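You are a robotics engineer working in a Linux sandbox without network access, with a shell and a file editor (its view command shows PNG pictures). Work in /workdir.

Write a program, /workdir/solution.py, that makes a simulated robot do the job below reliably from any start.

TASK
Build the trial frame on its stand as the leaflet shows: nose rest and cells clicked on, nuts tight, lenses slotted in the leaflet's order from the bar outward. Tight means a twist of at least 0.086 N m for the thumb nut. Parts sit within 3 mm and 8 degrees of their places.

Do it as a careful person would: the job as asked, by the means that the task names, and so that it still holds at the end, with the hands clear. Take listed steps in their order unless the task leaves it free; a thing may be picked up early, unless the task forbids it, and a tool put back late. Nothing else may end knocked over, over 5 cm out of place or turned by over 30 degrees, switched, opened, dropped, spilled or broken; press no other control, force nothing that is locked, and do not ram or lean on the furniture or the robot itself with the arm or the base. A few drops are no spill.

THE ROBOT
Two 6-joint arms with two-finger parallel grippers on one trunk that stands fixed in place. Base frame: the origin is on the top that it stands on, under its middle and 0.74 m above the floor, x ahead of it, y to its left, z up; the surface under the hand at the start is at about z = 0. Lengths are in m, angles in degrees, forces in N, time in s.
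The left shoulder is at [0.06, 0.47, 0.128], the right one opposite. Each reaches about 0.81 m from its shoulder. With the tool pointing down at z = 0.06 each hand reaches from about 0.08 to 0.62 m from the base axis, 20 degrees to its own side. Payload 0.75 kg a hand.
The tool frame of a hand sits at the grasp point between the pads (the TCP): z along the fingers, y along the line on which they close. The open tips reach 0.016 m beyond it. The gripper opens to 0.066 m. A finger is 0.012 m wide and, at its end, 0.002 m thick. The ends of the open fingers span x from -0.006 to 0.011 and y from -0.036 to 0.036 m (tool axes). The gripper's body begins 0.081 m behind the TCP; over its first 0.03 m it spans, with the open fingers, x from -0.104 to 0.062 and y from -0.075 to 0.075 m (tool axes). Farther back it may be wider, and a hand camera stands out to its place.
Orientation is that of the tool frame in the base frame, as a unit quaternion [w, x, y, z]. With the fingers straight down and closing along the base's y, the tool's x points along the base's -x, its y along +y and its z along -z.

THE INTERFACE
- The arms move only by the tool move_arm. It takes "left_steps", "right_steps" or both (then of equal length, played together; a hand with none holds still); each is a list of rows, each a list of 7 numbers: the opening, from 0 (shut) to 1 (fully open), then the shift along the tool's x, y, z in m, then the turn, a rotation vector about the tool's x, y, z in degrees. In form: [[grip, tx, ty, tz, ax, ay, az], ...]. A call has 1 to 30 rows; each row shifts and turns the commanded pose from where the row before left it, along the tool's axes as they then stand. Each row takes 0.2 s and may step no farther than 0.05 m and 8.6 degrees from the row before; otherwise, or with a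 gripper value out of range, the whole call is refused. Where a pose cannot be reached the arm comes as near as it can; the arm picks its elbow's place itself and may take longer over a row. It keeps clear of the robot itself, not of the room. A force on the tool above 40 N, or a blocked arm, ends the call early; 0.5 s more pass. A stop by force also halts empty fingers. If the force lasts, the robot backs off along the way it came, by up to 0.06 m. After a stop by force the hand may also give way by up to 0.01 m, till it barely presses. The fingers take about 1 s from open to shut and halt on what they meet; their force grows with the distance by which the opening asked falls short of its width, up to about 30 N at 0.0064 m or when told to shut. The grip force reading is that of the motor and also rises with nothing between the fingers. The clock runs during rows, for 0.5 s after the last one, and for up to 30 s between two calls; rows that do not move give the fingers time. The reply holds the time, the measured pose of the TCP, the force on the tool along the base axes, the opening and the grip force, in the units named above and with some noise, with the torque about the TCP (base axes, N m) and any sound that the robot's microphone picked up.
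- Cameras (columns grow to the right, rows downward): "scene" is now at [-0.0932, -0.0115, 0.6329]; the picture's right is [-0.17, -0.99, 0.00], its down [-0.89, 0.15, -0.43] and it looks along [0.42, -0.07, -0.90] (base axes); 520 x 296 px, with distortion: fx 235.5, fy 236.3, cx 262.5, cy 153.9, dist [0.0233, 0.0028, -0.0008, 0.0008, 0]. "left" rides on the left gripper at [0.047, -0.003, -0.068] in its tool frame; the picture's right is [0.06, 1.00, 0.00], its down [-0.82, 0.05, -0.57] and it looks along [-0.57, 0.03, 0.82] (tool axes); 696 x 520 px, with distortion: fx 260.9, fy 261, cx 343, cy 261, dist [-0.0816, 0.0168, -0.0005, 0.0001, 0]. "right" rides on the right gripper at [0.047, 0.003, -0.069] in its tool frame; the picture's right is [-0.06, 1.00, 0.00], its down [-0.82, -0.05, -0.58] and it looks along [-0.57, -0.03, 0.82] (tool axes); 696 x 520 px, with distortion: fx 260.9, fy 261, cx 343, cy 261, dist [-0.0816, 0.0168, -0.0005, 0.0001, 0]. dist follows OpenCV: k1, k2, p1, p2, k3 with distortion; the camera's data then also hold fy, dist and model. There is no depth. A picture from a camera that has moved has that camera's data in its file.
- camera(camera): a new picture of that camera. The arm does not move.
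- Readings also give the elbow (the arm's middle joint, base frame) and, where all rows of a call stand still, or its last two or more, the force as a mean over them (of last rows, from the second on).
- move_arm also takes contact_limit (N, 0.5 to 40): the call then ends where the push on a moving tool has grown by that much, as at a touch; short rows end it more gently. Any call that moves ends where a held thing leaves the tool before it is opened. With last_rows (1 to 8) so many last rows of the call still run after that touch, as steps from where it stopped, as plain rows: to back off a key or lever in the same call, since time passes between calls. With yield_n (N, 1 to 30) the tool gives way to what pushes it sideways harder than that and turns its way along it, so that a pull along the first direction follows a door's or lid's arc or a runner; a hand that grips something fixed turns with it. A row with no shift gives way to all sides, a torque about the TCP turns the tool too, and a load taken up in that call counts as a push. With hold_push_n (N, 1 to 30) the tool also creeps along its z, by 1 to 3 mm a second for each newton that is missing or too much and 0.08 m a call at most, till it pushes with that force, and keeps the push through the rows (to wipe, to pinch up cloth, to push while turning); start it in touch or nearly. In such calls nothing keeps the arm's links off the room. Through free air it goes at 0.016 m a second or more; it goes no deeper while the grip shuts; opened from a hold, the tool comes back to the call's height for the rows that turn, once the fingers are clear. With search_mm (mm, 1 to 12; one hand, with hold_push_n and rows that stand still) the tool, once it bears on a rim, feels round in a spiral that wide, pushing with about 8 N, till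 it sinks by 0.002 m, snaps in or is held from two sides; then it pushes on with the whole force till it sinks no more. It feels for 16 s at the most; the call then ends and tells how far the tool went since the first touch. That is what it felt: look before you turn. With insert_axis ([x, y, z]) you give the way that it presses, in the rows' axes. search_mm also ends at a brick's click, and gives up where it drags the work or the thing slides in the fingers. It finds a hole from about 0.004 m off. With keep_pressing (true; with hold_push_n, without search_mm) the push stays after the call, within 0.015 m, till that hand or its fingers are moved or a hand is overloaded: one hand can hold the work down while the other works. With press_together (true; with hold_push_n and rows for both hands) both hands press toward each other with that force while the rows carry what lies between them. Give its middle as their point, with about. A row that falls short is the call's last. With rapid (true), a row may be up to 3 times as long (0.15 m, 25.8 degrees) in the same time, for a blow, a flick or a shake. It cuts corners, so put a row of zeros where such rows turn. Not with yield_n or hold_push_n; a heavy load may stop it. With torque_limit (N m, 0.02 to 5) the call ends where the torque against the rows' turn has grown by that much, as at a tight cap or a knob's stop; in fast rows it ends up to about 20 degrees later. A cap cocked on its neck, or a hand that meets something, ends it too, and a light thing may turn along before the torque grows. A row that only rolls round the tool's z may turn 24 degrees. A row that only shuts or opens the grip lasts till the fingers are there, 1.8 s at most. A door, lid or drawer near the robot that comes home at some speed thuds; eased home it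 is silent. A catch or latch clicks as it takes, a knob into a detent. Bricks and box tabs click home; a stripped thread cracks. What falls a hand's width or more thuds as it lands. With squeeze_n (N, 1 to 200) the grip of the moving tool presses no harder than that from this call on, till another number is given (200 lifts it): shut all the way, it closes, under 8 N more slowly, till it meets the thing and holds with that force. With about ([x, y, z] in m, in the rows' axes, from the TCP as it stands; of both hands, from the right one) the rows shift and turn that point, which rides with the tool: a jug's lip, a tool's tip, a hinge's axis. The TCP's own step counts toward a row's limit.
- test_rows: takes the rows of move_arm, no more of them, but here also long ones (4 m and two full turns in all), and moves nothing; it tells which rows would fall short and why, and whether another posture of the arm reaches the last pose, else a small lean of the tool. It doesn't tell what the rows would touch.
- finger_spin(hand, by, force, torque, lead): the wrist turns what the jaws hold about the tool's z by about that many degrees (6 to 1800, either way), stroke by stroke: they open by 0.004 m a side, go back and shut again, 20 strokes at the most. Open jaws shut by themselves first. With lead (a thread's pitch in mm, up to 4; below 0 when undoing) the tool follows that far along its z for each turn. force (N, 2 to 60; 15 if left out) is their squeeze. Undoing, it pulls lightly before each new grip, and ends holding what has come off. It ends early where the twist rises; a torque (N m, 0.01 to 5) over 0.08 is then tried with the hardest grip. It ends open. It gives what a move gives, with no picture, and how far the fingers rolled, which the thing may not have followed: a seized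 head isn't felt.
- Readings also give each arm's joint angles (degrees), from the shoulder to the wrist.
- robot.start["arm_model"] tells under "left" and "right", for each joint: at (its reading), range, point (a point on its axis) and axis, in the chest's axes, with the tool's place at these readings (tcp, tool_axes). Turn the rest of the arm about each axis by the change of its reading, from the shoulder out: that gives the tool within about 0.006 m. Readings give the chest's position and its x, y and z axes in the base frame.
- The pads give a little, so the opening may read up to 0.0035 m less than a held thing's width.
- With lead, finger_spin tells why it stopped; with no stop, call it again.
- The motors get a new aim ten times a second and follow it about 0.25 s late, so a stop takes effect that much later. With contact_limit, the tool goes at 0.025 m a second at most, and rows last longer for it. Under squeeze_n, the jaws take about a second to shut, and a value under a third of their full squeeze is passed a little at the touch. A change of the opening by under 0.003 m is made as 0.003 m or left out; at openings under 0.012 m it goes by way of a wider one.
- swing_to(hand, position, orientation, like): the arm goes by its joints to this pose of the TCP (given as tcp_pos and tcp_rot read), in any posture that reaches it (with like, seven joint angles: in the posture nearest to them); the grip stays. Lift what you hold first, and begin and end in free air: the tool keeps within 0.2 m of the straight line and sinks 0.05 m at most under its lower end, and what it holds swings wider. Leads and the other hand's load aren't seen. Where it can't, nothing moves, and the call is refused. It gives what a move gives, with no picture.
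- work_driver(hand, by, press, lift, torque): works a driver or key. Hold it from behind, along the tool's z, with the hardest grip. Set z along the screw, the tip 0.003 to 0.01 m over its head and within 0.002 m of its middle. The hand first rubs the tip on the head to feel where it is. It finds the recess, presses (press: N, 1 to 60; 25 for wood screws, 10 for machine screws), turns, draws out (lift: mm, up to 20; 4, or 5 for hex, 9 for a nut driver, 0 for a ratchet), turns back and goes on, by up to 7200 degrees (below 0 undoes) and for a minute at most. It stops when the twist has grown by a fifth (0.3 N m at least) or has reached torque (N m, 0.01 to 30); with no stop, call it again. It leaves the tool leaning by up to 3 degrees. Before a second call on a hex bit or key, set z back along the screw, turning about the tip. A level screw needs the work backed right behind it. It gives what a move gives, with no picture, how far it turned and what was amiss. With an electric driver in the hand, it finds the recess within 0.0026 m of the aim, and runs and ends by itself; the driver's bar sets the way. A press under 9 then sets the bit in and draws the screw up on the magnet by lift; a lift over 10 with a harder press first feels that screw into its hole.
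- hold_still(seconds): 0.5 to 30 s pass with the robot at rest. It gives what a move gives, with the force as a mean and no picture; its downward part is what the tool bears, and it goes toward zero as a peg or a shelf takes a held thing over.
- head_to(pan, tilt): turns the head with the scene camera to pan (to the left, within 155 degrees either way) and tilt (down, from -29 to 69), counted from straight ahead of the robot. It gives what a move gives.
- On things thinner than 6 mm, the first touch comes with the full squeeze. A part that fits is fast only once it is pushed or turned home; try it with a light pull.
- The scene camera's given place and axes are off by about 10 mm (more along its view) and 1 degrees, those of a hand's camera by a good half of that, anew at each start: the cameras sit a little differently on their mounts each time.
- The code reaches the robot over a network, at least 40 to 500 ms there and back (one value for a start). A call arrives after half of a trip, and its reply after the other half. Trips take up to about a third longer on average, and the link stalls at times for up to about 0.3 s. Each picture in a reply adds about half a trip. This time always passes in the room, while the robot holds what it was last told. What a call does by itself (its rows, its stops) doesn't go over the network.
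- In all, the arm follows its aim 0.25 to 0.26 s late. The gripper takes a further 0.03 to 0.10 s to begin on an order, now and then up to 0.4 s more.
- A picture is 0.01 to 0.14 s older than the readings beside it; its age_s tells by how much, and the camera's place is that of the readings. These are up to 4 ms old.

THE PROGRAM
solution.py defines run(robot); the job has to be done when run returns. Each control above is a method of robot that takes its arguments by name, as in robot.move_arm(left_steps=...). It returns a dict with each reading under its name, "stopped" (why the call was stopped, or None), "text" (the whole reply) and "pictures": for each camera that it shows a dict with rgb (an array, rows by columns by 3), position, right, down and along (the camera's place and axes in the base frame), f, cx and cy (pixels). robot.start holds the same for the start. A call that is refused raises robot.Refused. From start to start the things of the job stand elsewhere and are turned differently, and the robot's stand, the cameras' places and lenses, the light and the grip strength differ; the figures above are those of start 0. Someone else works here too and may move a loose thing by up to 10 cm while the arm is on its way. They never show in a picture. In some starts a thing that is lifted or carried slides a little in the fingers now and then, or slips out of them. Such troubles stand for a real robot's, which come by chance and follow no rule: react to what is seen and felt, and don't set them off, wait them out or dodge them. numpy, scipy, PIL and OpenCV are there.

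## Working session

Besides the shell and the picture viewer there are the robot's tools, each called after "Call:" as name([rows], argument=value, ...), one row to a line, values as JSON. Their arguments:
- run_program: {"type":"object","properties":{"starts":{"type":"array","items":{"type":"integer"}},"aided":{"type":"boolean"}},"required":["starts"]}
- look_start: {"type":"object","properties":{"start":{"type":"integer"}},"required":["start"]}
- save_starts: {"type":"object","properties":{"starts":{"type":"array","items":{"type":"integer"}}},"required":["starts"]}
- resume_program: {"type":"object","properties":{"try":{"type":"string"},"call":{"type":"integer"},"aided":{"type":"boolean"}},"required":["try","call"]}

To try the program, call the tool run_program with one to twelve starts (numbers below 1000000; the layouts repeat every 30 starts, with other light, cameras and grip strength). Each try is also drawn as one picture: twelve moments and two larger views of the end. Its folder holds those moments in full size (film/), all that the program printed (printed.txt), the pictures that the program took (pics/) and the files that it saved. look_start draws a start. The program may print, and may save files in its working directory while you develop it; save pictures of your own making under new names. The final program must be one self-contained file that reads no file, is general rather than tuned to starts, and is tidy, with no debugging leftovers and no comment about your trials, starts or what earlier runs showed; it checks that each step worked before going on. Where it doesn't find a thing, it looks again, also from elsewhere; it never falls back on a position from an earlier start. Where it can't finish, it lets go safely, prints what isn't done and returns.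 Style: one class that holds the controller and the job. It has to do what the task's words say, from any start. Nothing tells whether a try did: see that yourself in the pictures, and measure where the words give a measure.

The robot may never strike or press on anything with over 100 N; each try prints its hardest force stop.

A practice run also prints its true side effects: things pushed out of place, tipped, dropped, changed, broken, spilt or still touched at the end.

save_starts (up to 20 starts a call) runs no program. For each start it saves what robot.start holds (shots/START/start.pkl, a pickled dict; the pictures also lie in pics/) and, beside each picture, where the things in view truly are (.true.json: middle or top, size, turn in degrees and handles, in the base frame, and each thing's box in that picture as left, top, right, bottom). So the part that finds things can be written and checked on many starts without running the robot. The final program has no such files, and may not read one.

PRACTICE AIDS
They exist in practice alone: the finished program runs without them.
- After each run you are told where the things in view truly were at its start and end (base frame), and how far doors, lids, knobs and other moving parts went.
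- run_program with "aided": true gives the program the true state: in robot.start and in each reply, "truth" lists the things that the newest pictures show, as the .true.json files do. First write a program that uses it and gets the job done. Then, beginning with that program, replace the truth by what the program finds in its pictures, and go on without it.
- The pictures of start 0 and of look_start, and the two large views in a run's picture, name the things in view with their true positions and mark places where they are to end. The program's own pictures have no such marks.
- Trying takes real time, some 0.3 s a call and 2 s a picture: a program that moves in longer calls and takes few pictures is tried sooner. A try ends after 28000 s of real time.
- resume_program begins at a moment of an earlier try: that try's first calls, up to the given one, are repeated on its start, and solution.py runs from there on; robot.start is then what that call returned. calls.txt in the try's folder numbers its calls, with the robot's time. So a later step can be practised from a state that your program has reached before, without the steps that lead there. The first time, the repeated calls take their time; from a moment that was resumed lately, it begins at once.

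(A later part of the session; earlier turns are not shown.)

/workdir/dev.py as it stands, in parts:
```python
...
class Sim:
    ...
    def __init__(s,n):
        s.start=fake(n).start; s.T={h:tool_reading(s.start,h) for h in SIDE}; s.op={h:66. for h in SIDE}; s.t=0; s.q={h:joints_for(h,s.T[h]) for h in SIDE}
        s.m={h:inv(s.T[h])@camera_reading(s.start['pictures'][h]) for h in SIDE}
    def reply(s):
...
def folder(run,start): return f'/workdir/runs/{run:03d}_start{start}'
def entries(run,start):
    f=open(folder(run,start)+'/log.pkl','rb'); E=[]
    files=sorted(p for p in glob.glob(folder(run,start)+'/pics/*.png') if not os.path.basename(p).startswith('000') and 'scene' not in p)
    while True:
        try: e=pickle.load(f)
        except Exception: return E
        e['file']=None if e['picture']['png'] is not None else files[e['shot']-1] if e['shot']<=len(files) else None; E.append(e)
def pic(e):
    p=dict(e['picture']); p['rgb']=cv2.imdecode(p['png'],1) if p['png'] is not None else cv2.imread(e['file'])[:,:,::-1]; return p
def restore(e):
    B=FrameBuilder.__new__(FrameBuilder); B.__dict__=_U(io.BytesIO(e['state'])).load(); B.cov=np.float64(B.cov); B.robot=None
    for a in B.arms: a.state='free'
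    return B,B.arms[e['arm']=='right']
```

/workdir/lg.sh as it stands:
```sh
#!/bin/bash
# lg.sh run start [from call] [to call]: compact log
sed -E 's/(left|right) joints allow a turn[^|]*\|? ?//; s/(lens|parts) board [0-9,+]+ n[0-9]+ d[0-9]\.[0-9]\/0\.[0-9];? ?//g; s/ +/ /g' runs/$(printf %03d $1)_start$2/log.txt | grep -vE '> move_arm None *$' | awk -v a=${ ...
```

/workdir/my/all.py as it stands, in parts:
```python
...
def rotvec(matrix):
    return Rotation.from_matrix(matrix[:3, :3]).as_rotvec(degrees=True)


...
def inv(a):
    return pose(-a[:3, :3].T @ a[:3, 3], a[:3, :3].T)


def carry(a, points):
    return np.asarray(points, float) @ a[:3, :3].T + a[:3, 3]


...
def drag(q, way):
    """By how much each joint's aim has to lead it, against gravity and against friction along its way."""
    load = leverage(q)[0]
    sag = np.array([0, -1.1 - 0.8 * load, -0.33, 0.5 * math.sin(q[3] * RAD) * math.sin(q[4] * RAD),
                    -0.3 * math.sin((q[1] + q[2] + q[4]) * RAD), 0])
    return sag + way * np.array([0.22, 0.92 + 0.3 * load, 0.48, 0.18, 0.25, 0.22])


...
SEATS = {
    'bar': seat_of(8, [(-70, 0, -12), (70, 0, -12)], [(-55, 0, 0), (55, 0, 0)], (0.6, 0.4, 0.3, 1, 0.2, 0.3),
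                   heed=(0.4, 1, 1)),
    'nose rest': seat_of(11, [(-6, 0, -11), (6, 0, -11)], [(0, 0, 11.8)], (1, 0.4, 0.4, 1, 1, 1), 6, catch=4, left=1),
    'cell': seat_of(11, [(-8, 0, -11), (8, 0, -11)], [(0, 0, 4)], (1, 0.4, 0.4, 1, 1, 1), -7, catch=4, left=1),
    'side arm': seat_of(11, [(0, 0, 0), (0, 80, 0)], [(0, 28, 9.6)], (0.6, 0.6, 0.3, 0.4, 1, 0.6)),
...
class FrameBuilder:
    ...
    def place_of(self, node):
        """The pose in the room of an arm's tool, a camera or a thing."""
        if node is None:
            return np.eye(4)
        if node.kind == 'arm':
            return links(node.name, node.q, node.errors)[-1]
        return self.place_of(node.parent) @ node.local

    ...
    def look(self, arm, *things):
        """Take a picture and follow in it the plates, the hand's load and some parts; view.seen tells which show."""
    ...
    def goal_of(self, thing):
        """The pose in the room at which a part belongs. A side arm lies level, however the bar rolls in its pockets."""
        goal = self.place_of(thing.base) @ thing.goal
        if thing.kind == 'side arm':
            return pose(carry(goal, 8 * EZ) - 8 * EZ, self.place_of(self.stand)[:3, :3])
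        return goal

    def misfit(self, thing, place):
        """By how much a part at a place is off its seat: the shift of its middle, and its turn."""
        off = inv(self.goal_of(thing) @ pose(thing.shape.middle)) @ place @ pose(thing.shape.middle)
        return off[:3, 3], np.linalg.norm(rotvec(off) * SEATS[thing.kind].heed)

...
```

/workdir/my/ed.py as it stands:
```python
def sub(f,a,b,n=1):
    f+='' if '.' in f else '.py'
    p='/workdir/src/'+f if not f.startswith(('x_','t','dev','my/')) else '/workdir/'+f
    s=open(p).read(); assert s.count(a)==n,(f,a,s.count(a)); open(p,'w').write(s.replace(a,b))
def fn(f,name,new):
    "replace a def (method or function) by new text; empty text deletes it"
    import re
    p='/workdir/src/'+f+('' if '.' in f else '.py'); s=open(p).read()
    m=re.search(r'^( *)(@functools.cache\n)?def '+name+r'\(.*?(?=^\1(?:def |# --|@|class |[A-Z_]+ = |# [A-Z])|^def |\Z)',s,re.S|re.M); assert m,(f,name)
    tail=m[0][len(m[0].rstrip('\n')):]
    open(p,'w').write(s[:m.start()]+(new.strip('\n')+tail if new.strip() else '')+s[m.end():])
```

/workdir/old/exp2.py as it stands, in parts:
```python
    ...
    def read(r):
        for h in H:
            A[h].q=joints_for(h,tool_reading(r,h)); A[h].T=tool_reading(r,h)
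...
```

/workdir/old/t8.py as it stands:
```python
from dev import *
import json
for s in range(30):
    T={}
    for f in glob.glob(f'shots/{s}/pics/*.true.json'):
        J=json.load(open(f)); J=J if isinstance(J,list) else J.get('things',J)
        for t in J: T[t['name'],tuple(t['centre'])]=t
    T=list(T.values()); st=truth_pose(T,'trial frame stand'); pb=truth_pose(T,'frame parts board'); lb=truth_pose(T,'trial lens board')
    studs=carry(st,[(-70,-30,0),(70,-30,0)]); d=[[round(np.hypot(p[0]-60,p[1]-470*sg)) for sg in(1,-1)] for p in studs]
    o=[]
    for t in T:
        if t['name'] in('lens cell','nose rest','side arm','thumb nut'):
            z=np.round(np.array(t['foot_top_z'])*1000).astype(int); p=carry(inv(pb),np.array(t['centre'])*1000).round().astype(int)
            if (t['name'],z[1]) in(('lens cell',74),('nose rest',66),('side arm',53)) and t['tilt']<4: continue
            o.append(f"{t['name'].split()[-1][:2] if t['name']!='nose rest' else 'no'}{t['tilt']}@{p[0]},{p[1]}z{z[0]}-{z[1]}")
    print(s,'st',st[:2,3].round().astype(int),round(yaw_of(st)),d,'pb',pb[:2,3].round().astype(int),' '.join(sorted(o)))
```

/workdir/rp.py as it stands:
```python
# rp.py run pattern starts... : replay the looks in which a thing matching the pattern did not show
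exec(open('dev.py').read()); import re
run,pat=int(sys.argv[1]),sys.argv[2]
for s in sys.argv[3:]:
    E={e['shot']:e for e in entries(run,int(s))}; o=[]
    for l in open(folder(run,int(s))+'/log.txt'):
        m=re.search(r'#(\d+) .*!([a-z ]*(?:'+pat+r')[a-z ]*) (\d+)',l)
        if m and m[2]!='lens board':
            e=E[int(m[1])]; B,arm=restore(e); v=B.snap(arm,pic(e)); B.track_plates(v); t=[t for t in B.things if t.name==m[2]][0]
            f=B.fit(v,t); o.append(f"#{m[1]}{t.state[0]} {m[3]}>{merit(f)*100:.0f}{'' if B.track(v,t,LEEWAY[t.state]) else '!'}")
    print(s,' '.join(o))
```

```bash
cd /workdir; W=150 ./lg.sh 20 18 30 135 | grep -vE "PLAN|RECOVER"; K=bar python tr.py 20 18 0 30
```

```text
c31 aside [1.3]
c37 aside [1.2]
c38 lower -1.00 1.17 [-5. -3.2 2.2] [1. 0. 0.]
c39 lower -2.17 -0.56 [-2.1 -1. 1.4] [ 0.1 -0.2 0. ]
c41 opening 8.90
c43 #12 R bar 77 n441 d0.9/0.8
c43 INSERT right bar [0. 0. 0. 0. 0. 0.] 23.80
c45 #13 R stand 73,73 n564 d1.9/0.1; bar 73 n441 d0.1/0.2
c47 #14 R stand 75,75 n537 d1.2/0.1; bar 74 n440 d0.0/0.3
c52 aside [0.8 0.8]
c53 lower 6.50 9.38 [3.5 7.9 1.1] [ 0.4 -0.1 0. ]
c54 lower 3.50 5.24 [-1.9 -2.9 4.8] [0.2 0.7 0. ]
c55 lower 0.50 4.18 [ 0. -3.1 11.1] [-0.2 0.7 0. ]
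c56 lower -2.50 4.07 [ 0.3 -3.4 16.2] [-0.3 0.7 0. ]
c57 #15 R stand 77,76 n597 d1.4/0.1; bar 70,70 n437 d0.3/2.5
c57 SETBACK the bar does not go in
c58 INSERT right bar [0. 0. 0. 0. 0. 0.] 23.80
c60 #16 R stand 76,77 n454 d0.9/0.2; bar 74 n436 d0.0/0.3
c62 #17 R stand 77,77 n562 d0.9/0.1; bar 72 n435 d0.0/0.2
c67 aside [0.4 0.5]
c68 lower 6.50 7.25 [-0.7 -1. 5. ] [-0.3 0.2 0. ]
c69 lower 3.50 6.64 [-0.2 -4.6 7.8] [-0.2 0.5 0. ]
c70 lower 0.50 4.53 [-1.3 -7. 11.2] [-0.2 0.6 0. ]
c71 lower -2.50 4.55 [-1.2 -7. 19. ] [-0.2 0.6 0. ]
c72 #18 R stand 74,74 n543 d1.3/0.1; bar 68,68 n422 d0.3/2.2
c72 SETBACK the bar does not go in
c73 INSERT right bar [0. 0. 0. 0. 0. 0.] 23.80
c75 #19 R stand 78,78 n473 d1.3/0.1; bar 71 n423 d0.1/0.3
c77 #20 R stand 74,75 n539 d1.3/0.1; bar 70 n423 d0.0/0.2
c82 aside [1.1 1.2]
c88 aside [1. 1.1]
c94 aside [0.2 0.3]
c95 lower 6.50 8.65 [ 1.6 -0.8 5.2] [0.1 0.1 0. ]
c96 lower 3.50 7.56 [-1. -3.2 10.1] [-0.1 0.2 0. ]
c97 lower 0.50 4.97 [ 0.1 1.6 15.1] [ 0.4 -0. 0. ]
c98 lower -2.50 5.01 [-1.1 -2.8 12.1] [ 0.3 -0.1 0. ]
c99 #21 R stand 74,74 n509 d1.1/0.1; bar 68,69 n412 d0.3/2.3
c99 SETBACK the bar does not go in
c100 INSERT right bar [0. 0. 0. 0. 0. 0.] 23.80
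c102 #22 R stand 76,75 n428 d0.7/0.2; bar 75 n414 d0.1/0.2
c104 #23 R stand 74,75 n425 d1.3/0.1; bar 69,69 n413 d0.0/0.1
c109 aside [0.8 0.8]
c115 aside [0.3 0.3]
c116 lower 6.50 9.20 [ 0.7 2.8 -2.1] [-0. -0.7 0. ]
c117 lower 3.50 8.66 [ 4.8 12.2 1.7] [-0.3 -0.6 0. ]
c118 lower 0.50 8.01 [ 4.4 10.4 3.9] [-0.4 -0.6 0. ]
c119 lower -2.50 5.51 [ 4.4 11.5 5.4] [-0.4 -0.4 0. ]
c120 lower -5.50 5.46 [5.3 8. 7.5] [-0.4 -0.1 0. ]
c121 #24 R stand 74,75 n483 d1.5/0.1; bar 68,69 n404 d0.1/1.7
c121 SETBACK the bar does not go in
c122 INSERT right bar [0. 0. 0. 0. 0. 0.] 23.80
c124 #25 R stand 79,79 n503 d1.2/0.1; bar 69,70 n404 d0.1/0.4
c126 #26 R stand 73,73 n403 d1.3/0.1; bar 71 n403 d0.0/0.2
c131 aside [1.6 1.8]
#0 c [calibrate] STAND(298,69,-92.0)
#14 c47 [insert] bar(-1,-30,98 y0 t1)
#15 c57 [insert] bar(-1,-30,78 y0 t2)
#17 c62 [insert] bar(-2,-28,99 y0 t1)
#18 c72 [insert] bar(-1,-30,78 y0 t2)
#20 c77 [insert] bar(-2,-30,100 y0 t1)
#21 c99 [insert] bar(-1,-30,79 y0 t3)
#23 c104 [insert] bar(-1,-30,94 y0 t1)
#24 c121 [insert] bar(-2,-31,79 y0 t3)
#26 c126 [insert] bar(0,-30,95 y0 t2)
#27 c153 [check_fit] bar(0,-30,76 y0 t0)
```

```bash
cd /workdir; for s in 22 30 18; do ls runs/020_start$s/pics/*.png | wc -l; ls runs/020_start$s/pics/ | grep png | sed -n '1,6p;$p' | tr '\n' ' '; grep -c "#" runs/020_start$s/log.txt; done; ls runs/020_start22/pics/ | grep png | sed -n '95,125p' | tr '\n' ' '; cat t8.py
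```

```text
186
000_left.png 000_right.png 000_scene.png 003_right.png 007_left.png 009_left.png 988_right.png 183
126
000_left.png 000_right.png 000_scene.png 003_right.png 007_left.png 010_left.png 667_right.png 123
195
000_left.png 000_right.png 000_scene.png 004_right.png 008_left.png 011_left.png 989_right.png 192
324_left.png 327_left.png 329_left.png 344_left.png 347_left.png 349_left.png 359_left.png 361_left.png 363_left.png 386_left.png 391_left.png 393_left.png 403_left.png 405_left.png 407_left.png 410_left.png 413_left.png 415_left.png 418_left.png 420_left.png 422_left.png 435_left.png 437_left.png 439_left.png 463_left.png 465_left.png 467_left.png 493_left.png 495_left.png 497_left.png 512_left.png # bias of held part relative to stand at the last look before an insertion: estimate - truth, in the stand's frame
exec(open('dev.py').read()); import re
TN={'bridge bar':'bar','lens cell':'cell','thumb nut':'nut','nose rest':'nose rest','side arm':'side arm','minus sphere lens':'red lens','plus sphere lens':'black lens','minus cylinder lens':'yellow lens','plus cylinder lens':'blue lens','filter lens':'green lens','prism lens':'white lens'}
if os.environ.get('MOD'): exec(os.environ['MOD'])
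R={}
for d in sorted(sum((glob.glob(f'runs/{int(r):03d}_start*') for r in sys.argv[1].split(',')),[])):
    run,s=map(int,re.findall(r'\d+',d)); got=set()
    for e in entries(run,s):
        if 'insert' not in e['where'] or 'approach' not in e['where'] or not e['truth'] or not e['file']: continue
        B,arm=restore(e); t=arm.load
        if t is None or t.name in got or (len(sys.argv)>2 and t.kind!=sys.argv[2]): continue
        got.add(t.name)
        for x in B.things: x.shape=SHAPES[x.model]
        v=B.snap(arm,pic(e)); B.track_plates(v)
        S=[x for x in e['truth'] if x['name']=='trial frame stand']; C=[x for x in e['truth'] if TN.get(x['name'])==t.model]
        if not S or not C: continue
        S=turn_z(S[0]['yaw'],np.array(S[0]['centre'])*(1000,1000,0))
        def err(place):
            est=carry(inv(B.place_of(B.stand))@place,t.shape.middle); return min((est-carry(inv(S),np.array(c['centre'])*1000) for c in C),key=np.linalg.norm)
        f=B.fit(v,t,spread=(3,0.3,3,1,3,1)); B.track(v,t,LEEWAY['held'])
        tool=inv(B.place_of(B.stand))@B.place_of(arm); sg=np.sign(tool[0,0])
        R.setdefault(t.kind,[]).append(np.r_[err(B.place_of(t)),err(f.place),sg,merit(f)])
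        if os.environ.get("V"): print(run,s,e["shot"],t.name,R[t.kind][-1])
for k,r in R.items():
    r=np.array(r); x=r[:,:6].copy(); x[:,[0,3]]*=r[:,6:7]
    print(k,len(r),'filter',x[:,:3].mean(0),x[:,:3].std(0),'free',x[:,3:].mean(0),x[:,3:].std(0),'merit',r[:,7].mean().round(2))
```

```bash
cd /workdir; python - <<'E'
exec(open('/workdir/my/ed.py').read())
sub('dev.py',"""    files=sorted(p for p in glob.glob(folder(run,start)+'/pics/*.png') if not os.path.basename(p).startswith('000') and 'scene' not in p)""","""    files=sorted((p for p in glob.glob(folder(run,start)+'/pics/*.png') if not os.path.basename(p).startswith('000') and 'scene' not in p),key=lambda p:int(os.path.basename(p).split('_')[0]))""")
E
python rp.py 20 nut 22 23 25 27 28 ; python t8.py 20 & 
for h in "5.0,12.0,78.0" ; do MOD="h,t,l=$h
_b=bar_solids(); _b['dark']=[box((-l,l),(-h,h),(-t,0))]; SHAPES['bar']=make_shape(_b)" python t8.py 19,20 bar; done; python t8.py 19,20 bar; wait
```

```text
22 #71h 20>35 #73h 22>37 #75h 26>37
23 #107h 29>33
25 #159h 25>47
27 #74h 15>42 #75h 27>50 #114h 27>43 #118p 21>40 #124p 18>44 #130p 16>38 #134p 29>44 #137p 16>42 #138p 26>47
28 #97l 28>29!
bar 24 filter [-0.2   0.05  1.36] [0.58 0.39 0.58] free [-0.37  0.02  0.83] [0.7  0.36 0.8 ] merit 0.64
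bar 24 filter [-0.17  0.06  1.57] [0.59 0.39 0.59] free [-0.28  0.05  1.43] [0.7  0.35 0.86] merit 0.65
bar 12 filter [-0.03  0.04  1.59] [0.66 0.37 0.66] free [-0.16  0.01  1.46] [0.74 0.31 0.89] merit 0.65
nose rest 12 filter [-0.19 -0.12 -0.06] [0.38 0.44 0.8 ] free [-0.42 -0.01 -0.72] [0.43 0.43 0.63] merit 0.54
cell 22 filter [-0.11 -0.06  0.48] [0.47 0.35 0.69] free [-0.13 -0.11  0.27] [0.48 0.36 0.72] merit 0.56
side arm 21 filter [-0.17 -0.15 -0.38] [0.49 0.8  3.31] free [-0.21 -0.59 -0.84] [0.53 1.24 3.2 ] merit 0.65
nut 18 filter [ 0.2  -0.24  0.01] [0.54 0.83 0.93] free [ 0.26 -0.21  0.12] [0.54 0.87 0.96] merit 0.52
lens 33 filter [1.24 0.03 1.46] [1.65 0.48 1.97] free [1.51 0.01 1.87] [1.63 0.46 2.04] merit 0.61
```

```bash
cd /workdir; T=0 BOX=150,60,550,460 Z=1.6 python v.py 20 18 18r 18; for s in 17 27; do W=120 ./lg.sh 20 $s 30 90 | grep -E "lower|SETB|sits" | head -14 | tr '\n' ';'; echo; K=bar python tr.py 20 $s 0 22; done
```

```text
c32 lower 0.41 -0.27 [-2.8 -2.2 1.5] [ 0.4 -0. 0. ];c46 lower 6.50 8.23 [-0.5 -1. 6.4] [-0.1 -0.5 0. ];c47 SETBACK the bar does not go in;c64 lower 6.50 8.22 [-3. -8.9 -1.3] [ 0.1 -0.5 0. ];c65 lower 3.50 6.84 [0.4 4.2 2.5] [ 0.1 -1.2 0. ];c66 lower 0.50 3.24 [ 3. 12.7 3.3] [ 0.6 -0.5 0. ];c67 lower -2.50 1.82 [0.3 5.4 5.4] [ 0.5 -0.4 0. ];c68 lower -5.50 1.42 [-3.4 -7.3 7.9] [ 0.5 -0.4 0. ];c72 sits True [-0.2 0.2 -0.1] 0.45 [ 0.1 -0.2];c89 lower 0.03 0.20 [ 1.2 -1.8 2.9] [-0.1 0. 0. ];
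#0 c [calibrate] STAND(238,28,-105.0)
#14 c40 [insert] bar(-1,-28,100 y0 t0)
#15 c47 [insert] bar(0,-28,82 y0 t0)
#17 c52 [insert] bar(2,-30,97 y0 t1)
#18 c72 [check_fit] bar(0,-29,76 y0 t0)
c31 lower 0.11 1.08 [-2.6 -2.8 1.4] [-0.9 -1.2 0. ];c32 lower -0.96 0.45 [2.8 3. 0.3] [-0.4 -0.3 0. ];c33 lower -1.76 -3.20 [-1.9 0.1 1.7] [1.2 0.3 0. ];c54 lower 6.50 7.54 [-4.6 -8.7 -1.3] [-0.1 -0.9 0. ];c55 lower 3.50 7.23 [ 5. 11.3 3.2] [-0.4 -0.8 0. ];c56 lower 0.50 6.27 [ 4.9 11.1 4.8] [-0.1 -0.2 0. ];c57 lower -2.50 5.08 [-1.3 -1.6 4.2] [ 0. -0.2 0. ];c58 lower -5.50 3.86 [-3.5 -4.8 7.9] [ 0.4 -0.3 0. ];c59 SETBACK the bar does not go in;c76 lower 6.50 8.75 [-3.9 -8. 0.6] [-0.3 -1.7 0. ];c77 lower 3.50 7.81 [ 5.2 11.1 3.2] [-0.4 -1.2 0. ];c78 lower 0.50 2.18 [ 4.8 10.9 3. ] [0.5 0.6 0. ];c79 lower -2.50 1.27 [-0.3 5.1 15.8] [0.2 0.3 0. ];c80 lower -5.50 1.28 [-0.4 1.6 15. ] [0.2 0.3 0. ];
#0 c [calibrate] STAND(338,12,-176.0)
#14 c42 [insert] bar(-1,-29,100 y0 t1)
#15 c59 [insert] bar(0,-31,78 y0 t2)
#17 c64 [insert] bar(0,-31,101 y0 t2)
#18 c84 [check_fit] bar(0,-30,76 y0 t0)
```

View /workdir/my/a.png

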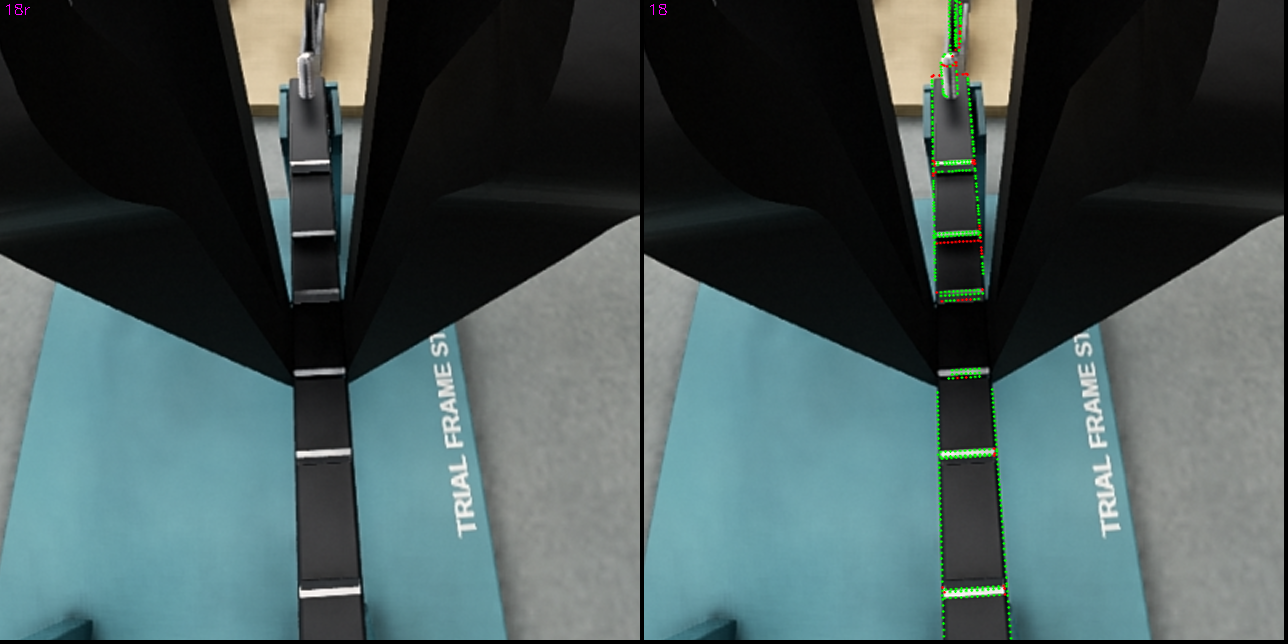

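```bash
cd /workdir; c() { W=${4:-140} ./lg.sh 20 $1 $2 $3 | grep -vE "PLAN|RECOVER|PARK" | sed -E 's/stand [0-9,]+ n[0-9]+ d[0-9.\/]+; //; s/^c[0-9]+ +(lower|press|aside)/\1/' | awk '/^(lower|press|aside)/{printf "%s; ",$0; next} {print}'; }; c 25 85 215;  python tr.py 20 25 20 52
```

```text
aside [0.3]; c87 opening 16.10
c90 #26 R nose rest 55,54 n217 d1.0/0.7
c90 INSERT right nose rest [0. 0. 0. 0. 0. 0.] 30.70
c93 #27 R nose rest 42,42 n220 d0.4/0.5; bar 67,69 n287 d0.7/0.1
c95 #28 R nose rest 51,52 n221 d0.0/0.2; bar 66,68 n421 d1.5/0.3
aside [0.3 0.3]; lower 9.50 9.56 [0.8 0.5 3.3] [-0.2 -0.6 -0. ]; lower 6.50 9.38 [ 0.4 1.3 14.6] [-0.2 -0.7 -0. ]; c103 #29 R nose rest 54,53 n213 d0.1/0.4; bar 68,68 n363 d1.2/0.1
c103 SETBACK the nose rest does not go in
c104 INSERT right nose rest [0. 0. 0. 0. 0. 0.] 30.70
c106 #30 R nose rest 42,42 n221 d0.2/0.6; bar 67,69 n291 d1.2/0.4
c108 #31 R nose rest 50,53 n221 d0.0/0.1; bar 64,67 n419 d1.7/0.4
aside [1.4 1.4]; aside [0.8 0.8]; lower 9.50 10.11 [0.5 0.6 1.6] [-0.1 -0.6 -0. ]; lower 6.50 9.60 [ 0. 2.2 10.4] [ 0.4 -0.5 -0. ]; c122 #32 R nose rest 52,51 n212 d0.1/0.1; bar 63,71 n356 d1.9/0.1
c122 SETBACK the nose rest does not go in
c123 INSERT right nose rest [0. 0. 0. 0. 0. 0.] 30.70
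c125 #33 R nose rest 28,42 n225 d2.3/0.8; bar 66,69 n292 d1.5/0.1
c127 #34 R nose rest 51,51 n215 d0.3/0.3; bar 63,66 n411 d1.5/0.4
aside [0.3 0.3]; lower 9.50 10.42 [-0.7 0.4 7.3] [-0.5 0.6 0. ]; lower 6.50 10.33 [-0.1 -1.4 13.4] [-0.5 0.5 0. ]; c135 #35 R nose rest 53,53 n209 d0.1/0.1; bar 65,72 n363 d1.5/0.1
c135 SETBACK the nose rest does not go in
c136 INSERT right nose rest [0. 0. 0. 0. 0. 0.] 30.70
c138 #36 R nose rest 42,42 n214 d0.2/0.3; bar 64,67 n286 d1.5/0.2
c140 #37 R nose rest 51,52 n214 d0.2/0.2; bar 64,65 n390 d1.3/0.5
aside [0.5 0.5]; lower 9.50 8.13 [-1. -2. 2.] [0.7 0.4 0. ]; lower 6.50 6.63 [0.9 0.2 1.9] [0.2 0.8 0. ]; lower 3.50 4.52 [ 0.2 -0.3 2.7] [0. 0.4 0. ]; lower 0.50 0.91 [-0.4 -0.2 3.7] [-0. 0.3 0. ]; lower -2.50 0.69 [-2.8 -4.6 6.3] [-0. 0.3 0. ]; press -0.20 [ 2.9 2.6 11.3]; press -0.29 [ 3.4 4.5 14.5]; press -0.38 [ 3.2 5.5 17. ]; press -0.38 [ 3.1 6.7 19.3]; c155 > move_arm None heard: snap
press -1.18 [ 5.2 6.7 19.2]; c159 #38 R bar 69,70 n344 d1.9/0.3; nose rest 52,53 n161 d2.4/1.2
c159 sits True [ 0.3 -0.4 0. ] 0.97 [0.1]
c159 PICK left left cell grasp[ 0. 0. -1.5]z[ 0.3 0. -1. ]y[ 0. -1. 0.] [0. 0. 0. 0. 0. 0.] 40.70
c162 #39 L left cell 57,58 n389 d0.7/0.4
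c164 #40 L left cell 59,60 n461 d0.2/0.3
aside [0.3]; lower 0.25 -0.01 [ 1.1 -2. 2.9] [-0.6 0.1 0. ]; c172 opening 16.40
c174 #41 L left cell 63,64 n331 d0.5/0.7
c174 INSERT left left cell [0. 0. 0. 0. 0. 0.] 30.70
c177 #42 L left cell 59,58 n337 d0.6/0.4; bar 56,56 n317 d1.6/0.8
c179 #43 L left cell 55,54 n338 d0.1/0.1; bar 62,61 n259 d0.5/0.1
aside [0.2 0.2]; lower 9.50 4.73 [ 1.9 -10.6 0.7] [ 0.3 -0.5 -0. ]; lower 6.50 8.73 [-3.6 11.1 -3.3] [-0.4 2.2 0. ]; lower 3.50 8.33 [ 3.1 -14. 4.2] [-0.9 0.3 -0. ]; lower 0.50 8.34 [ 1.7 -8.1 3.6] [-0.9 0.3 -0. ]; lower -2.50 8.47 [ 1.8 -11.9 9.3] [-0.7 1.4 0. ]; c190 #44 L left cell 58,58 n305 d0.2/0.1; bar 59,64 n381 d0.7/0.2
c190 SETBACK the left cell does not go in
c191 INSERT left left cell [0. 0. 0. 0. 0. 0.] 30.70
c193 #45 L left cell 57,57 n337 d0.2/0.2; bar 59,61 n310 d0.4/0.5
c195 #46 L left cell 55,55 n338 d0.1/0.1; bar 59,57 n278 d0.4/0.3
aside [0.2 0.2]; lower 9.50 5.41 [ 2.3 -6.9 2. ] [ 0.1 -0.9 -0. ]; lower 6.50 10.70 [-1.2 4.9 -0.7] [-0.4 2.5 0. ]; lower 3.50 8.70 [ 2.6 -12.2 3.2] [-0.9 0.6 0. ]; lower 0.50 8.73 [ 2.6 -13.2 5.2] [-0.7 0.8 0. ]; c205 #47 L left cell 56,56 n297 d0.2/0.3; bar 43,52 n372 d3.3/2.4
c205 SETBACK the left cell does not go in
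c206 INSERT left left cell [0. 0. 0. 0. 0. 0.] 30.70
c208 #48 L left cell 53,54 n336 d0.1/0.2; bar 60,63 n291 d0.6/1.7
c208 SETBACK the bar is not as it was
c209 EXAMINE bar
c212 #49 R 
c214 #50 R 
#28 c95 [insert] rest(1,-18,91 y0 t1)
#29 c103 [insert] rest(1,-22,73 y0 t1)
#31 c108 [insert] rest(1,-17,92 y0 t1)
#32 c122 [insert] rest(0,-22,73 y0 t1)
#34 c127 [insert] rest(1,-18,90 y1 t0)
#35 c135 [insert] rest(1,-22,73 y0 t1)
#37 c140 [insert] rest(2,-18,90 y1 t1)
#38 c159 [check_fit] rest(0,-25,62 y1 t0)
#43 c179 [insert] cellL(-33,-49,72 y0 t2)
#44 c190 [insert] bar(1,-30,76 y0 t5) rest(0,-25,62 y1 t5) cellL(-30,-42,59 y0 t1)
#45 c193 [insert] bar(0,-30,76 y0 t0) rest(0,-25,62 y1 t0)
#46 c195 [insert] cellL(-32,-50,77 y0 t1)
#47 c205 [insert] bar(1,-29,76 y0 t10) rest(1,-26,62 y1 t10) cellL(-31,-42,59 y0 t1)
#48 c208 [insert] bar(0,-30,76 y0 t0) rest(0,-25,62 y0 t0)
```

```bash
cd /workdir; cat my/q2.py; python - <<'E'
exec(open('/workdir/dev.py').read())
E={e['shot']:e for e in entries(20,25)}
for k in 28,31,37,43,46:
    B,arm=restore(E[k]); S=inv(B.place_of(B.stand)); t=arm.load
    print(k,arm.name,'q',arm.q.round(),'tool in stand',(S@B.place_of(arm))[:3,3].round(),'z',(S@B.place_of(arm))[:3,2],'y',(S@B.place_of(arm))[:3,1],'bar',B.misfit(B.parts[0],B.place_of(B.parts[0]))[0],rotvec(inv(B.goal_of(B.parts[0]))@B.place_of(B.parts[0])),'bias',arm.bias.round(2).tolist())
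E
T=0 BOX=220,60,480,330 Z=2 python v.py 20 25 28 29r 29
```

```text
exec(open('dev.py').read())
run,s=int(sys.argv[1]),int(sys.argv[2])
for c in sys.argv[3:]:
    B,_=restore(dict(state=open(folder(run,s)+f'/states/{c}.pkl','rb').read(),arm='left'))
    for a in B.arms: print(c,a.name,'q',a.q,'aim',a.aim,'tcp',B.place_of(a)[:3,3],a.force,a.sure)
28 right q [ 62.  17.  90.  -2.  74. -97.] tool in stand [ -3. -25. 116.] z [ 0. -0. -1.] y [ 0.01 -1.    0.  ] bar [-0.14  0.36  0.44] [0.21 0.02 0.07] bias [[0.0, 0.04, -0.2, -0.04, 0.15, 0.07], [-0.09, 0.18, -0.19, -0.05, 0.04, 0.11]]
31 right q [ 62.  17.  89.  -2.  75. -97.] tool in stand [ -2. -24. 117.] z [ 0. -0. -1.] y [ 0.01 -1.    0.  ] bar [-0.03  0.44  0.83] [ 0.1  -0.03  0.03] bias [[0.0, 0.05, -0.23, 0.02, 0.16, 0.07], [-0.09, 0.19, -0.24, 0.07, 0.04, 0.11]]
37 right q [ 62.  16.  91.  -2.  73. -97.] tool in stand [ -3. -25. 118.] z [ 0.01  0.02 -1.  ] y [ 0.01 -1.   -0.02] bar [-0.13  0.47  0.61] [ 1.39 -0.01 -0.01] bias [[0.0, 0.01, -0.11, 0.02, -0.06, 0.03], [-0.09, 0.12, -0.11, 0.07, -0.06, 0.09]]
43 left q [  78.   47.   40.  -12.   86. -123.] tool in stand [-40. -38. 108.] z [ 0.26  0.02 -0.97] y [-0.01 -1.   -0.02] bar [-0.07  0.18  0.64] [ 0.94  0.03 -0.02] bias [[0.02, -0.21, -0.06, -0.02, 0.15, 0.07], [-0.02, -0.25, -0.24, -0.01, 0.05, -0.13]]
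46 left q [  77.   47.   40.  -12.   86. -123.] tool in stand [-38. -38. 113.] z [ 0.26  0.01 -0.97] y [-0.01 -1.   -0.01] bar [0.01 0.02 0.77] [ 0.61  0.02 -0.04] bias [[0.02, -0.28, 0.2, -0.02, -0.01, 0.1], [-0.02, -0.39, 0.27, -0.01, -0.03, -0.07]]
```

View /workdir/my/a.png

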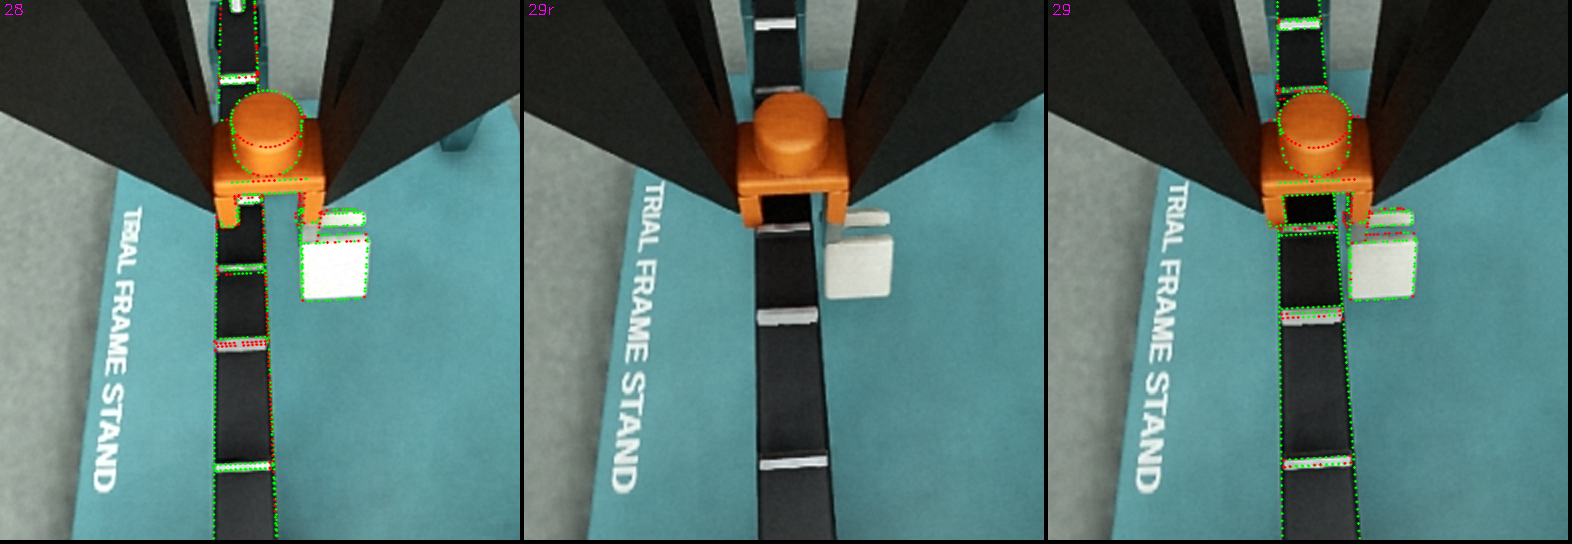

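```bash
cd /workdir; cat > my/q6.py <<'E'
exec(open('dev.py').read()); import re
run=int(sys.argv[1])
for s in sys.argv[2:]:
    R={'left':[],'right':[]}
    for e in entries(run,int(s)):
        if not {'look_at','approach'}&set(e['where']): continue
        B,arm=restore(e)
        if arm.aim is None or not arm.sure: continue
        R[arm.name].append(np.r_[arm.aim-arm.q-drag(arm.q,0),drag(arm.q,arm.way)-drag(arm.q,0)])
    o=f'{s} '
    for h,r in R.items():
        r=np.array(r); o+=h[0]+' '
        for j in (0,1,2,4):
            A=np.c_[np.ones(len(r)),r[:,6+j]]; c=np.linalg.lstsq(A,r[:,j],rcond=None)[0]; o+=f'j{j}:{c[0]:+.2f},x{c[1]:.2f},s{(r[:,j]-A@c).std():.2f} '
    first=[];on=False
    for l in open(folder(run,int(s))+'/log.txt'):
        if 'INSERT' in l: on=True
        elif 'PICK' in l or 'TIGHTEN' in l or 'PUSH' in l: on=False
        elif on and ' lower ' in l:
            v=[float(x) for x in re.findall(r'-?[\d.]+',l.split('lower')[1])]; first.append((v[1]-v[0],np.hypot(*v[5:7]))); on=False
    f=np.array(first); print(o,f'| dz sd {f[:,0].std():.1f} lat {np.median(f[:,1]):.2f} max {f[:,1].max():.1f}')
E
python my/q6.py 20 15 17 18 22 23 25 27 28 29 56 30 42
```

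```text
15 l j0:-0.02,x0.53,s0.11 j1:-0.18,x1.17,s0.29 j2:-0.04,x0.98,s0.41 j4:-0.02,x1.04,s0.26 r j0:-0.06,x0.82,s0.10 j1:-0.12,x1.12,s0.20 j2:-0.19,x0.80,s0.38 j4:+0.11,x0.86,s0.34  | dz sd 0.7 lat 0.91 max 1.3
17 l j0:+0.12,x0.14,s0.14 j1:-0.11,x1.18,s0.19 j2:-0.21,x1.25,s0.25 j4:+0.09,x0.75,s0.24 r j0:-0.08,x0.77,s0.14 j1:-0.16,x1.03,s0.21 j2:+0.16,x1.14,s0.35 j4:-0.11,x0.64,s0.26  | dz sd 0.8 lat 0.51 max 0.9
18 l j0:+0.02,x0.71,s0.16 j1:-0.18,x1.07,s0.18 j2:+0.11,x1.19,s0.29 j4:-0.05,x1.00,s0.23 r j0:+0.01,x0.76,s0.09 j1:-0.11,x1.14,s0.16 j2:-0.01,x1.14,s0.33 j4:-0.07,x0.96,s0.33  | dz sd 1.4 lat 0.60 max 2.7
22 l j0:+0.04,x0.93,s0.14 j1:-0.04,x1.09,s0.18 j2:-0.08,x0.84,s0.32 j4:+0.00,x0.87,s0.26 r j0:-0.12,x1.19,s0.23 j1:-0.01,x1.09,s0.28 j2:-0.13,x0.85,s0.42 j4:-0.17,x0.76,s0.27  | dz sd 1.5 lat 0.51 max 0.9
23 l j0:+0.08,x0.78,s0.14 j1:-0.13,x1.23,s0.17 j2:-0.13,x0.95,s0.33 j4:+0.12,x1.21,s0.30 r j0:-0.14,x0.64,s0.16 j1:-0.40,x1.12,s0.24 j2:+0.08,x1.12,s0.26 j4:+0.09,x1.52,s0.25  | dz sd 0.7 lat 0.44 max 1.3
25 l j0:-0.14,x0.66,s0.21 j1:-0.37,x1.02,s0.31 j2:+0.35,x0.96,s0.42 j4:-0.08,x0.53,s0.28 r j0:+0.08,x0.87,s0.23 j1:-0.04,x1.13,s0.18 j2:-0.15,x0.94,s0.27 j4:+0.08,x1.01,s0.22  | dz sd 2.0 lat 0.62 max 1.8
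27 l j0:-0.01,x0.47,s0.08 j1:-0.01,x1.27,s0.17 j2:-0.23,x0.93,s0.32 j4:+0.11,x1.00,s0.26 r j0:+0.03,x0.80,s0.10 j1:+0.03,x1.20,s0.27 j2:-0.47,x1.21,s0.49 j4:+0.29,x1.12,s0.36  | dz sd 1.5 lat 0.34 max 1.9
28 l j0:-0.01,x0.55,s0.12 j1:-0.02,x1.14,s0.24 j2:-0.19,x0.61,s0.49 j4:+0.13,x0.80,s0.35 r j0:-0.02,x0.55,s0.13 j1:-0.20,x1.20,s0.23 j2:-0.06,x0.87,s0.39 j4:+0.11,x0.71,s0.31  | dz sd 1.2 lat 0.72 max 1.5
29 l j0:-0.05,x0.63,s0.15 j1:-0.18,x1.02,s0.30 j2:-0.17,x1.16,s0.47 j4:+0.14,x1.15,s0.27 r j0:+0.03,x0.73,s0.09 j1:+0.12,x1.20,s0.37 j2:-0.26,x0.73,s0.52 j4:+0.11,x0.41,s0.31  | dz sd 1.6 lat 0.81 max 2.2
56 l j0:+0.06,x0.79,s0.11 j1:-0.19,x1.25,s0.19 j2:-0.02,x0.71,s0.25 j4:-0.00,x0.89,s0.22 r j0:+0.02,x0.73,s0.09 j1:-0.13,x1.12,s0.21 j2:+0.09,x0.75,s0.32 j4:-0.11,x0.55,s0.29  | dz sd 1.8 lat 0.36 max 1.8
30 l j0:-0.02,x0.73,s0.11 j1:-0.08,x1.14,s0.17 j2:+0.00,x0.69,s0.25 j4:+0.03,x0.69,s0.22 r j0:-0.01,x0.53,s0.07 j1:-0.29,x1.22,s0.32 j2:+0.03,x1.04,s0.54 j4:+0.08,x1.06,s0.32  | dz sd 1.8 lat 0.33 max 2.3
42 l j0:+0.09,x0.45,s0.17 j1:+0.10,x1.32,s0.24 j2:-0.21,x0.83,s0.27 j4:-0.08,x1.32,s0.16 r j0:-0.06,x0.68,s0.08 j1:+0.29,x1.11,s0.39 j2:-0.40,x1.26,s0.48 j4:+0.10,x1.39,s0.27  | dz sd 1.1 lat 0.50 max 0.8
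```

```bash
cd /workdir; cat > c.sh <<'E'
#!/bin/bash
# c.sh run start from to [width]: very compact log
W=${5:-140} ./lg.sh $1 $2 $3 $4 | grep -vE "PLAN|RECOVER|PARK" | sed -E 's/stand [0-9,]+ n[0-9]+ d[0-4]\.[0-9.\/]+; ?//; s/^c[0-9]+ +(lower|press|aside)/\1/; s/\[0\. 0\. 0\. 0\. 0\. 0\.\] //; s/ -?0\. ?\]/]/g' | awk '/^(lower|press|aside)/{printf "%s; ",$0; next} {print}'
E
chmod +x c.sh; ./c.sh 20 25 284 355; python tr.py 20 25 52 130
```

```text
aside [0.7]; c287 opening 16.10
c290 #65 R right cell 66,66 n519 d1.0/0.6
c290 INSERT right right cell 30.70
c292 #66 R right cell 63,64 n525 d0.1/0.2; bar 63,62 n196 d0.9/0.1
c294 #67 R right cell 60,61 n524 d0.1/0.2; bar 63,64 n317 d1.7/0.3
aside [0.6 0.6]; lower 9.50 9.87 [-1.8 -1.5 3.7] [0.3 0.5]; lower 6.50 7.96 [-0.5 -1.2 8.5] [ 0.2 0.6]; lower 3.50 7.86 [-2.1 -5.3 14.8] [ 0.1 0.6]; c303 #68 R right cell 58,58 n424 d0.3/0.6; bar 61,62 n294 d1.3/0.1
c303 SETBACK the right cell does not go in
c304 INSERT right right cell 30.70
c306 #69 R right cell 59,65 n529 d2.2/0.7; bar 20,63 n170 d3.9/4.4
c306 SETBACK the bar is not as it was
c307 EXAMINE bar
c310 #70 L stand 64,64 n351 d0.5/0.0
c310 SET_ASIDE right
lower 73.06 74.98 [-1.4 -9.3 -1.3] [ 0. -1.8]; lower 70.06 68.27 [ 1.7 10.9] [-0.6 1.2]; lower 67.06 69.49 [ -0.8 -10.4 -1.5] [-0.5 -2.]; lower 64.06 64.56 [ 1.6 10. 0.1] [0.6 0.5]; lower 61.06 61.15 [-0.2 8.9 10.8] [-0.7 -0.3]; lower 58.06 61.23 [0.7 4.9 1.5] [-0.7 -0.3]; lower 55.06 61.22 [0.1 5.3 7.2] [-0.4 0.]; lower 52.06 60.33 [ 0.9 6.6 16.1] [-0.3 -2.]; lower 49.06 60.33 [1.4 5.5 4.3] [-0.4 -1.6]; c322 LOSE right cell
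c325 PUSH_HOME bar
c327 #71 R 
c329 #72 R bar 62,63 n150 d1.4/1.5
aside [0.6]; lower 0.00 1.35 [-0.5 -0.1 6.9] [-0.1 0.]; lower -3.00 1.27 [-1.5 -1.6 16.4] [-0.2 -0.2]; c339 #73 R bar 9,67 n227 d5.2/5.2
c339 sits True [-0.4 1.8 5.2] 3.77 [2.9 7.6]
c339 SETBACK the bar does not go home
c339 PUSH_HOME bar
c341 #74 R 
c343 #75 R bar 62,61 n145 d1.5/0.2
aside [0.1]; lower 0.00 0.80 [0.1 0.3 4.3] [-0.1 -0.1]; lower -3.00 0.80 [-2.1 -2.5 10.3] [-0.1 -0.1]; c353 #76 R bar 9,66 n216 d5.1/4.9
c353 sits True [-0.6 1.9 5.1] 3.83 [2.4 7.8]
c353 SETBACK the bar does not go home
c353 PUSH_HOME bar
c355 #77 R 
#53 c221 [insert] cellL(-30,-48,76 y0 t1)
#54 c252 [check_fit] cellL(-32,-42,48 y0 t0)
#67 c294 [insert] cellR(34,-47,78 y0 t1)
#68 c303 [insert] cellR(34,-40,58 y0 t0)
#69 c306 [insert] bar(0,-28,80 y3 t4) rest(0,-22,66 y3 t4) cellL(-31,-39,50 y2 t4)
#100 c477 [check_fit] bar(1,-29,80 y2 t6) rest(1,-21,66 y2 t6) cellL(-30,-39,50 y2 t6)
#103 c503 [check_fit] cellL(-28,-38,50 y2 t7)
#106 c517 [check_fit] bar(3,-29,80 y2 t7) rest(3,-21,67 y2 t7)
#109 c534 [check_fit] cellL(-26,-39,50 y1 t7)
#115 c555 [pick] bar(4,-28,104 y2 t5) rest(4,-20,90 y3 t5) cellL(-27,-38,74 y2 t5)
#116 c557 [insert] rest(2,-24,103 y1 t1) cellL(-30,-41,90 y0 t1)
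#117 c559 [insert] bar(0,-29,98 y0 t1) rest(0,-24,85 y1 t1) cellL(-32,-42,71 y0 t1)
#118 c572 [check_fit] bar(1,-30,76 y0 t0) rest(1,-23,62 y1 t0) cellL(-31,-41,48 y0 t0)
```

```bash
cd /workdir; cat > my/q7.py <<'E'
# looks taken while a part is stuck above its seat: lateral misfit before and after the look
exec(open('dev.py').read())
run=int(sys.argv[1])
for s in sys.argv[2:]:
    o=[]
    for e in entries(run,int(s)):
        if e['where'][-1]!='insert' or not e['file']: continue
        B,arm=restore(e); t=arm.load
        if t is None: continue
        def m(): return (carry(inv(B.goal_of(t))@B.place_of(t),SEATS[t.kind].keys)-SEATS[t.kind].keys).mean(0).round(1)
        a=m(); B.robot=SimpleNamespace(camera=lambda camera:{'pictures':{camera:pic(e)}}); B.look(arm,t.base); o.append(f"#{e['shot']} {t.name.split()[-1]} {a}>{m()}")
    print(s,'; '.join(o).replace('  ',' ').replace('[ ','['))
E
python my/q7.py 20 17 18 22 23 25 27 28 29
```

```text
17 #15 bar [-0.5 0.  8.2]>[0.4 1.3 8.3]; #32 rest [-1.1 -0.4 4.2]>[0.1 0.3 2.3]
18 #15 bar [0.6 0.3 4.1]>[-0.8 0.2 4.8]; #18 bar [0.5 0.3 4.5]>[-0.9 0.3 4.8]; #21 bar [-0.1 0.6 5. ]>[-1.5 0.4 5.1]; #24 bar [-0.1 -0.5 5.5]>[-1.8 -0.7 5.4]; #86 arm [0.2 -0.2 3.2]>[0.2 -0.2 3.6]; #89 arm [0. 0.2 8.3]>[0.4 -0.5 5.7]; #92 arm [0.9 1.4 11.8]>[1.2 1.3 11.4]; #95 arm [-0.1 -0.3 3.1]>[0.3 -0.4 3.2]
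22 #58 arm [0.4 0.7 3.3]>[0.4 0.5 5.8]
23 #144 lens [0.7 3.3 12.1]>[0.8 -1.4 16.1]
25 #29 rest [-0.  0.7 9.4]>[0.1 1.9 9.6]; #32 rest [-0.6 0.4 9.6]>[-0.  2.1 10. ]; #35 rest [0.6 0.7 10.3]>[1.  2.2 10.5]; #44 cell [1.1 -1.  8.5]>[0.6 -1.6 8.2]; #47 cell [1. -0.5 8.7]>[0.2 -2.  6.6]; #68 cell [0.1 -0.5 7.9]>[0.7 0.7 8.5]; #163 nut [0.7 -0.5 6.3]>[0.6 -0.2 6.3]; #166 nut [-0.1 -0.6 8.1]>[-0.2 -0.4 8.1]; #169 nut [0.7 0.2 7.9]>[0.9 0.4 7.9]; #172 nut [0.7 -2.4 8.8]>[0.8 -2.2 9.1]; #175 nut [1.6 -0.6 8.7]>[1.7 -0.5 8.7]; #178 nut [-1. -0.7 9.1]>[-0.9 -0.5 9.2]; #181 nut [0.5 -1.5 9.2]>[0.7 -1.2 9.3]; #184 nut [0.1 -0. 11.9]>[-0.1 0.1 10.7]; #187 nut [0.5 0.9 9.6]>[0.2 1.3 8.9]; #190 nut [0.4 -2.1 8. ]>[0.4 -1.9 8.4]; #193 nut [1.3 -0.3 8.3]>[1.2 0.1 8.1]
27 #15 bar [0.4 -0.3 3.9]>[-1. -0.9 4. ]
28 #144 lens [-1. -0.7 15.3]>[-0.2 0.5 20. ]
29 #33 cell [-1.4 2.8 7.1]>[-1.4 2.8 6.9]
```

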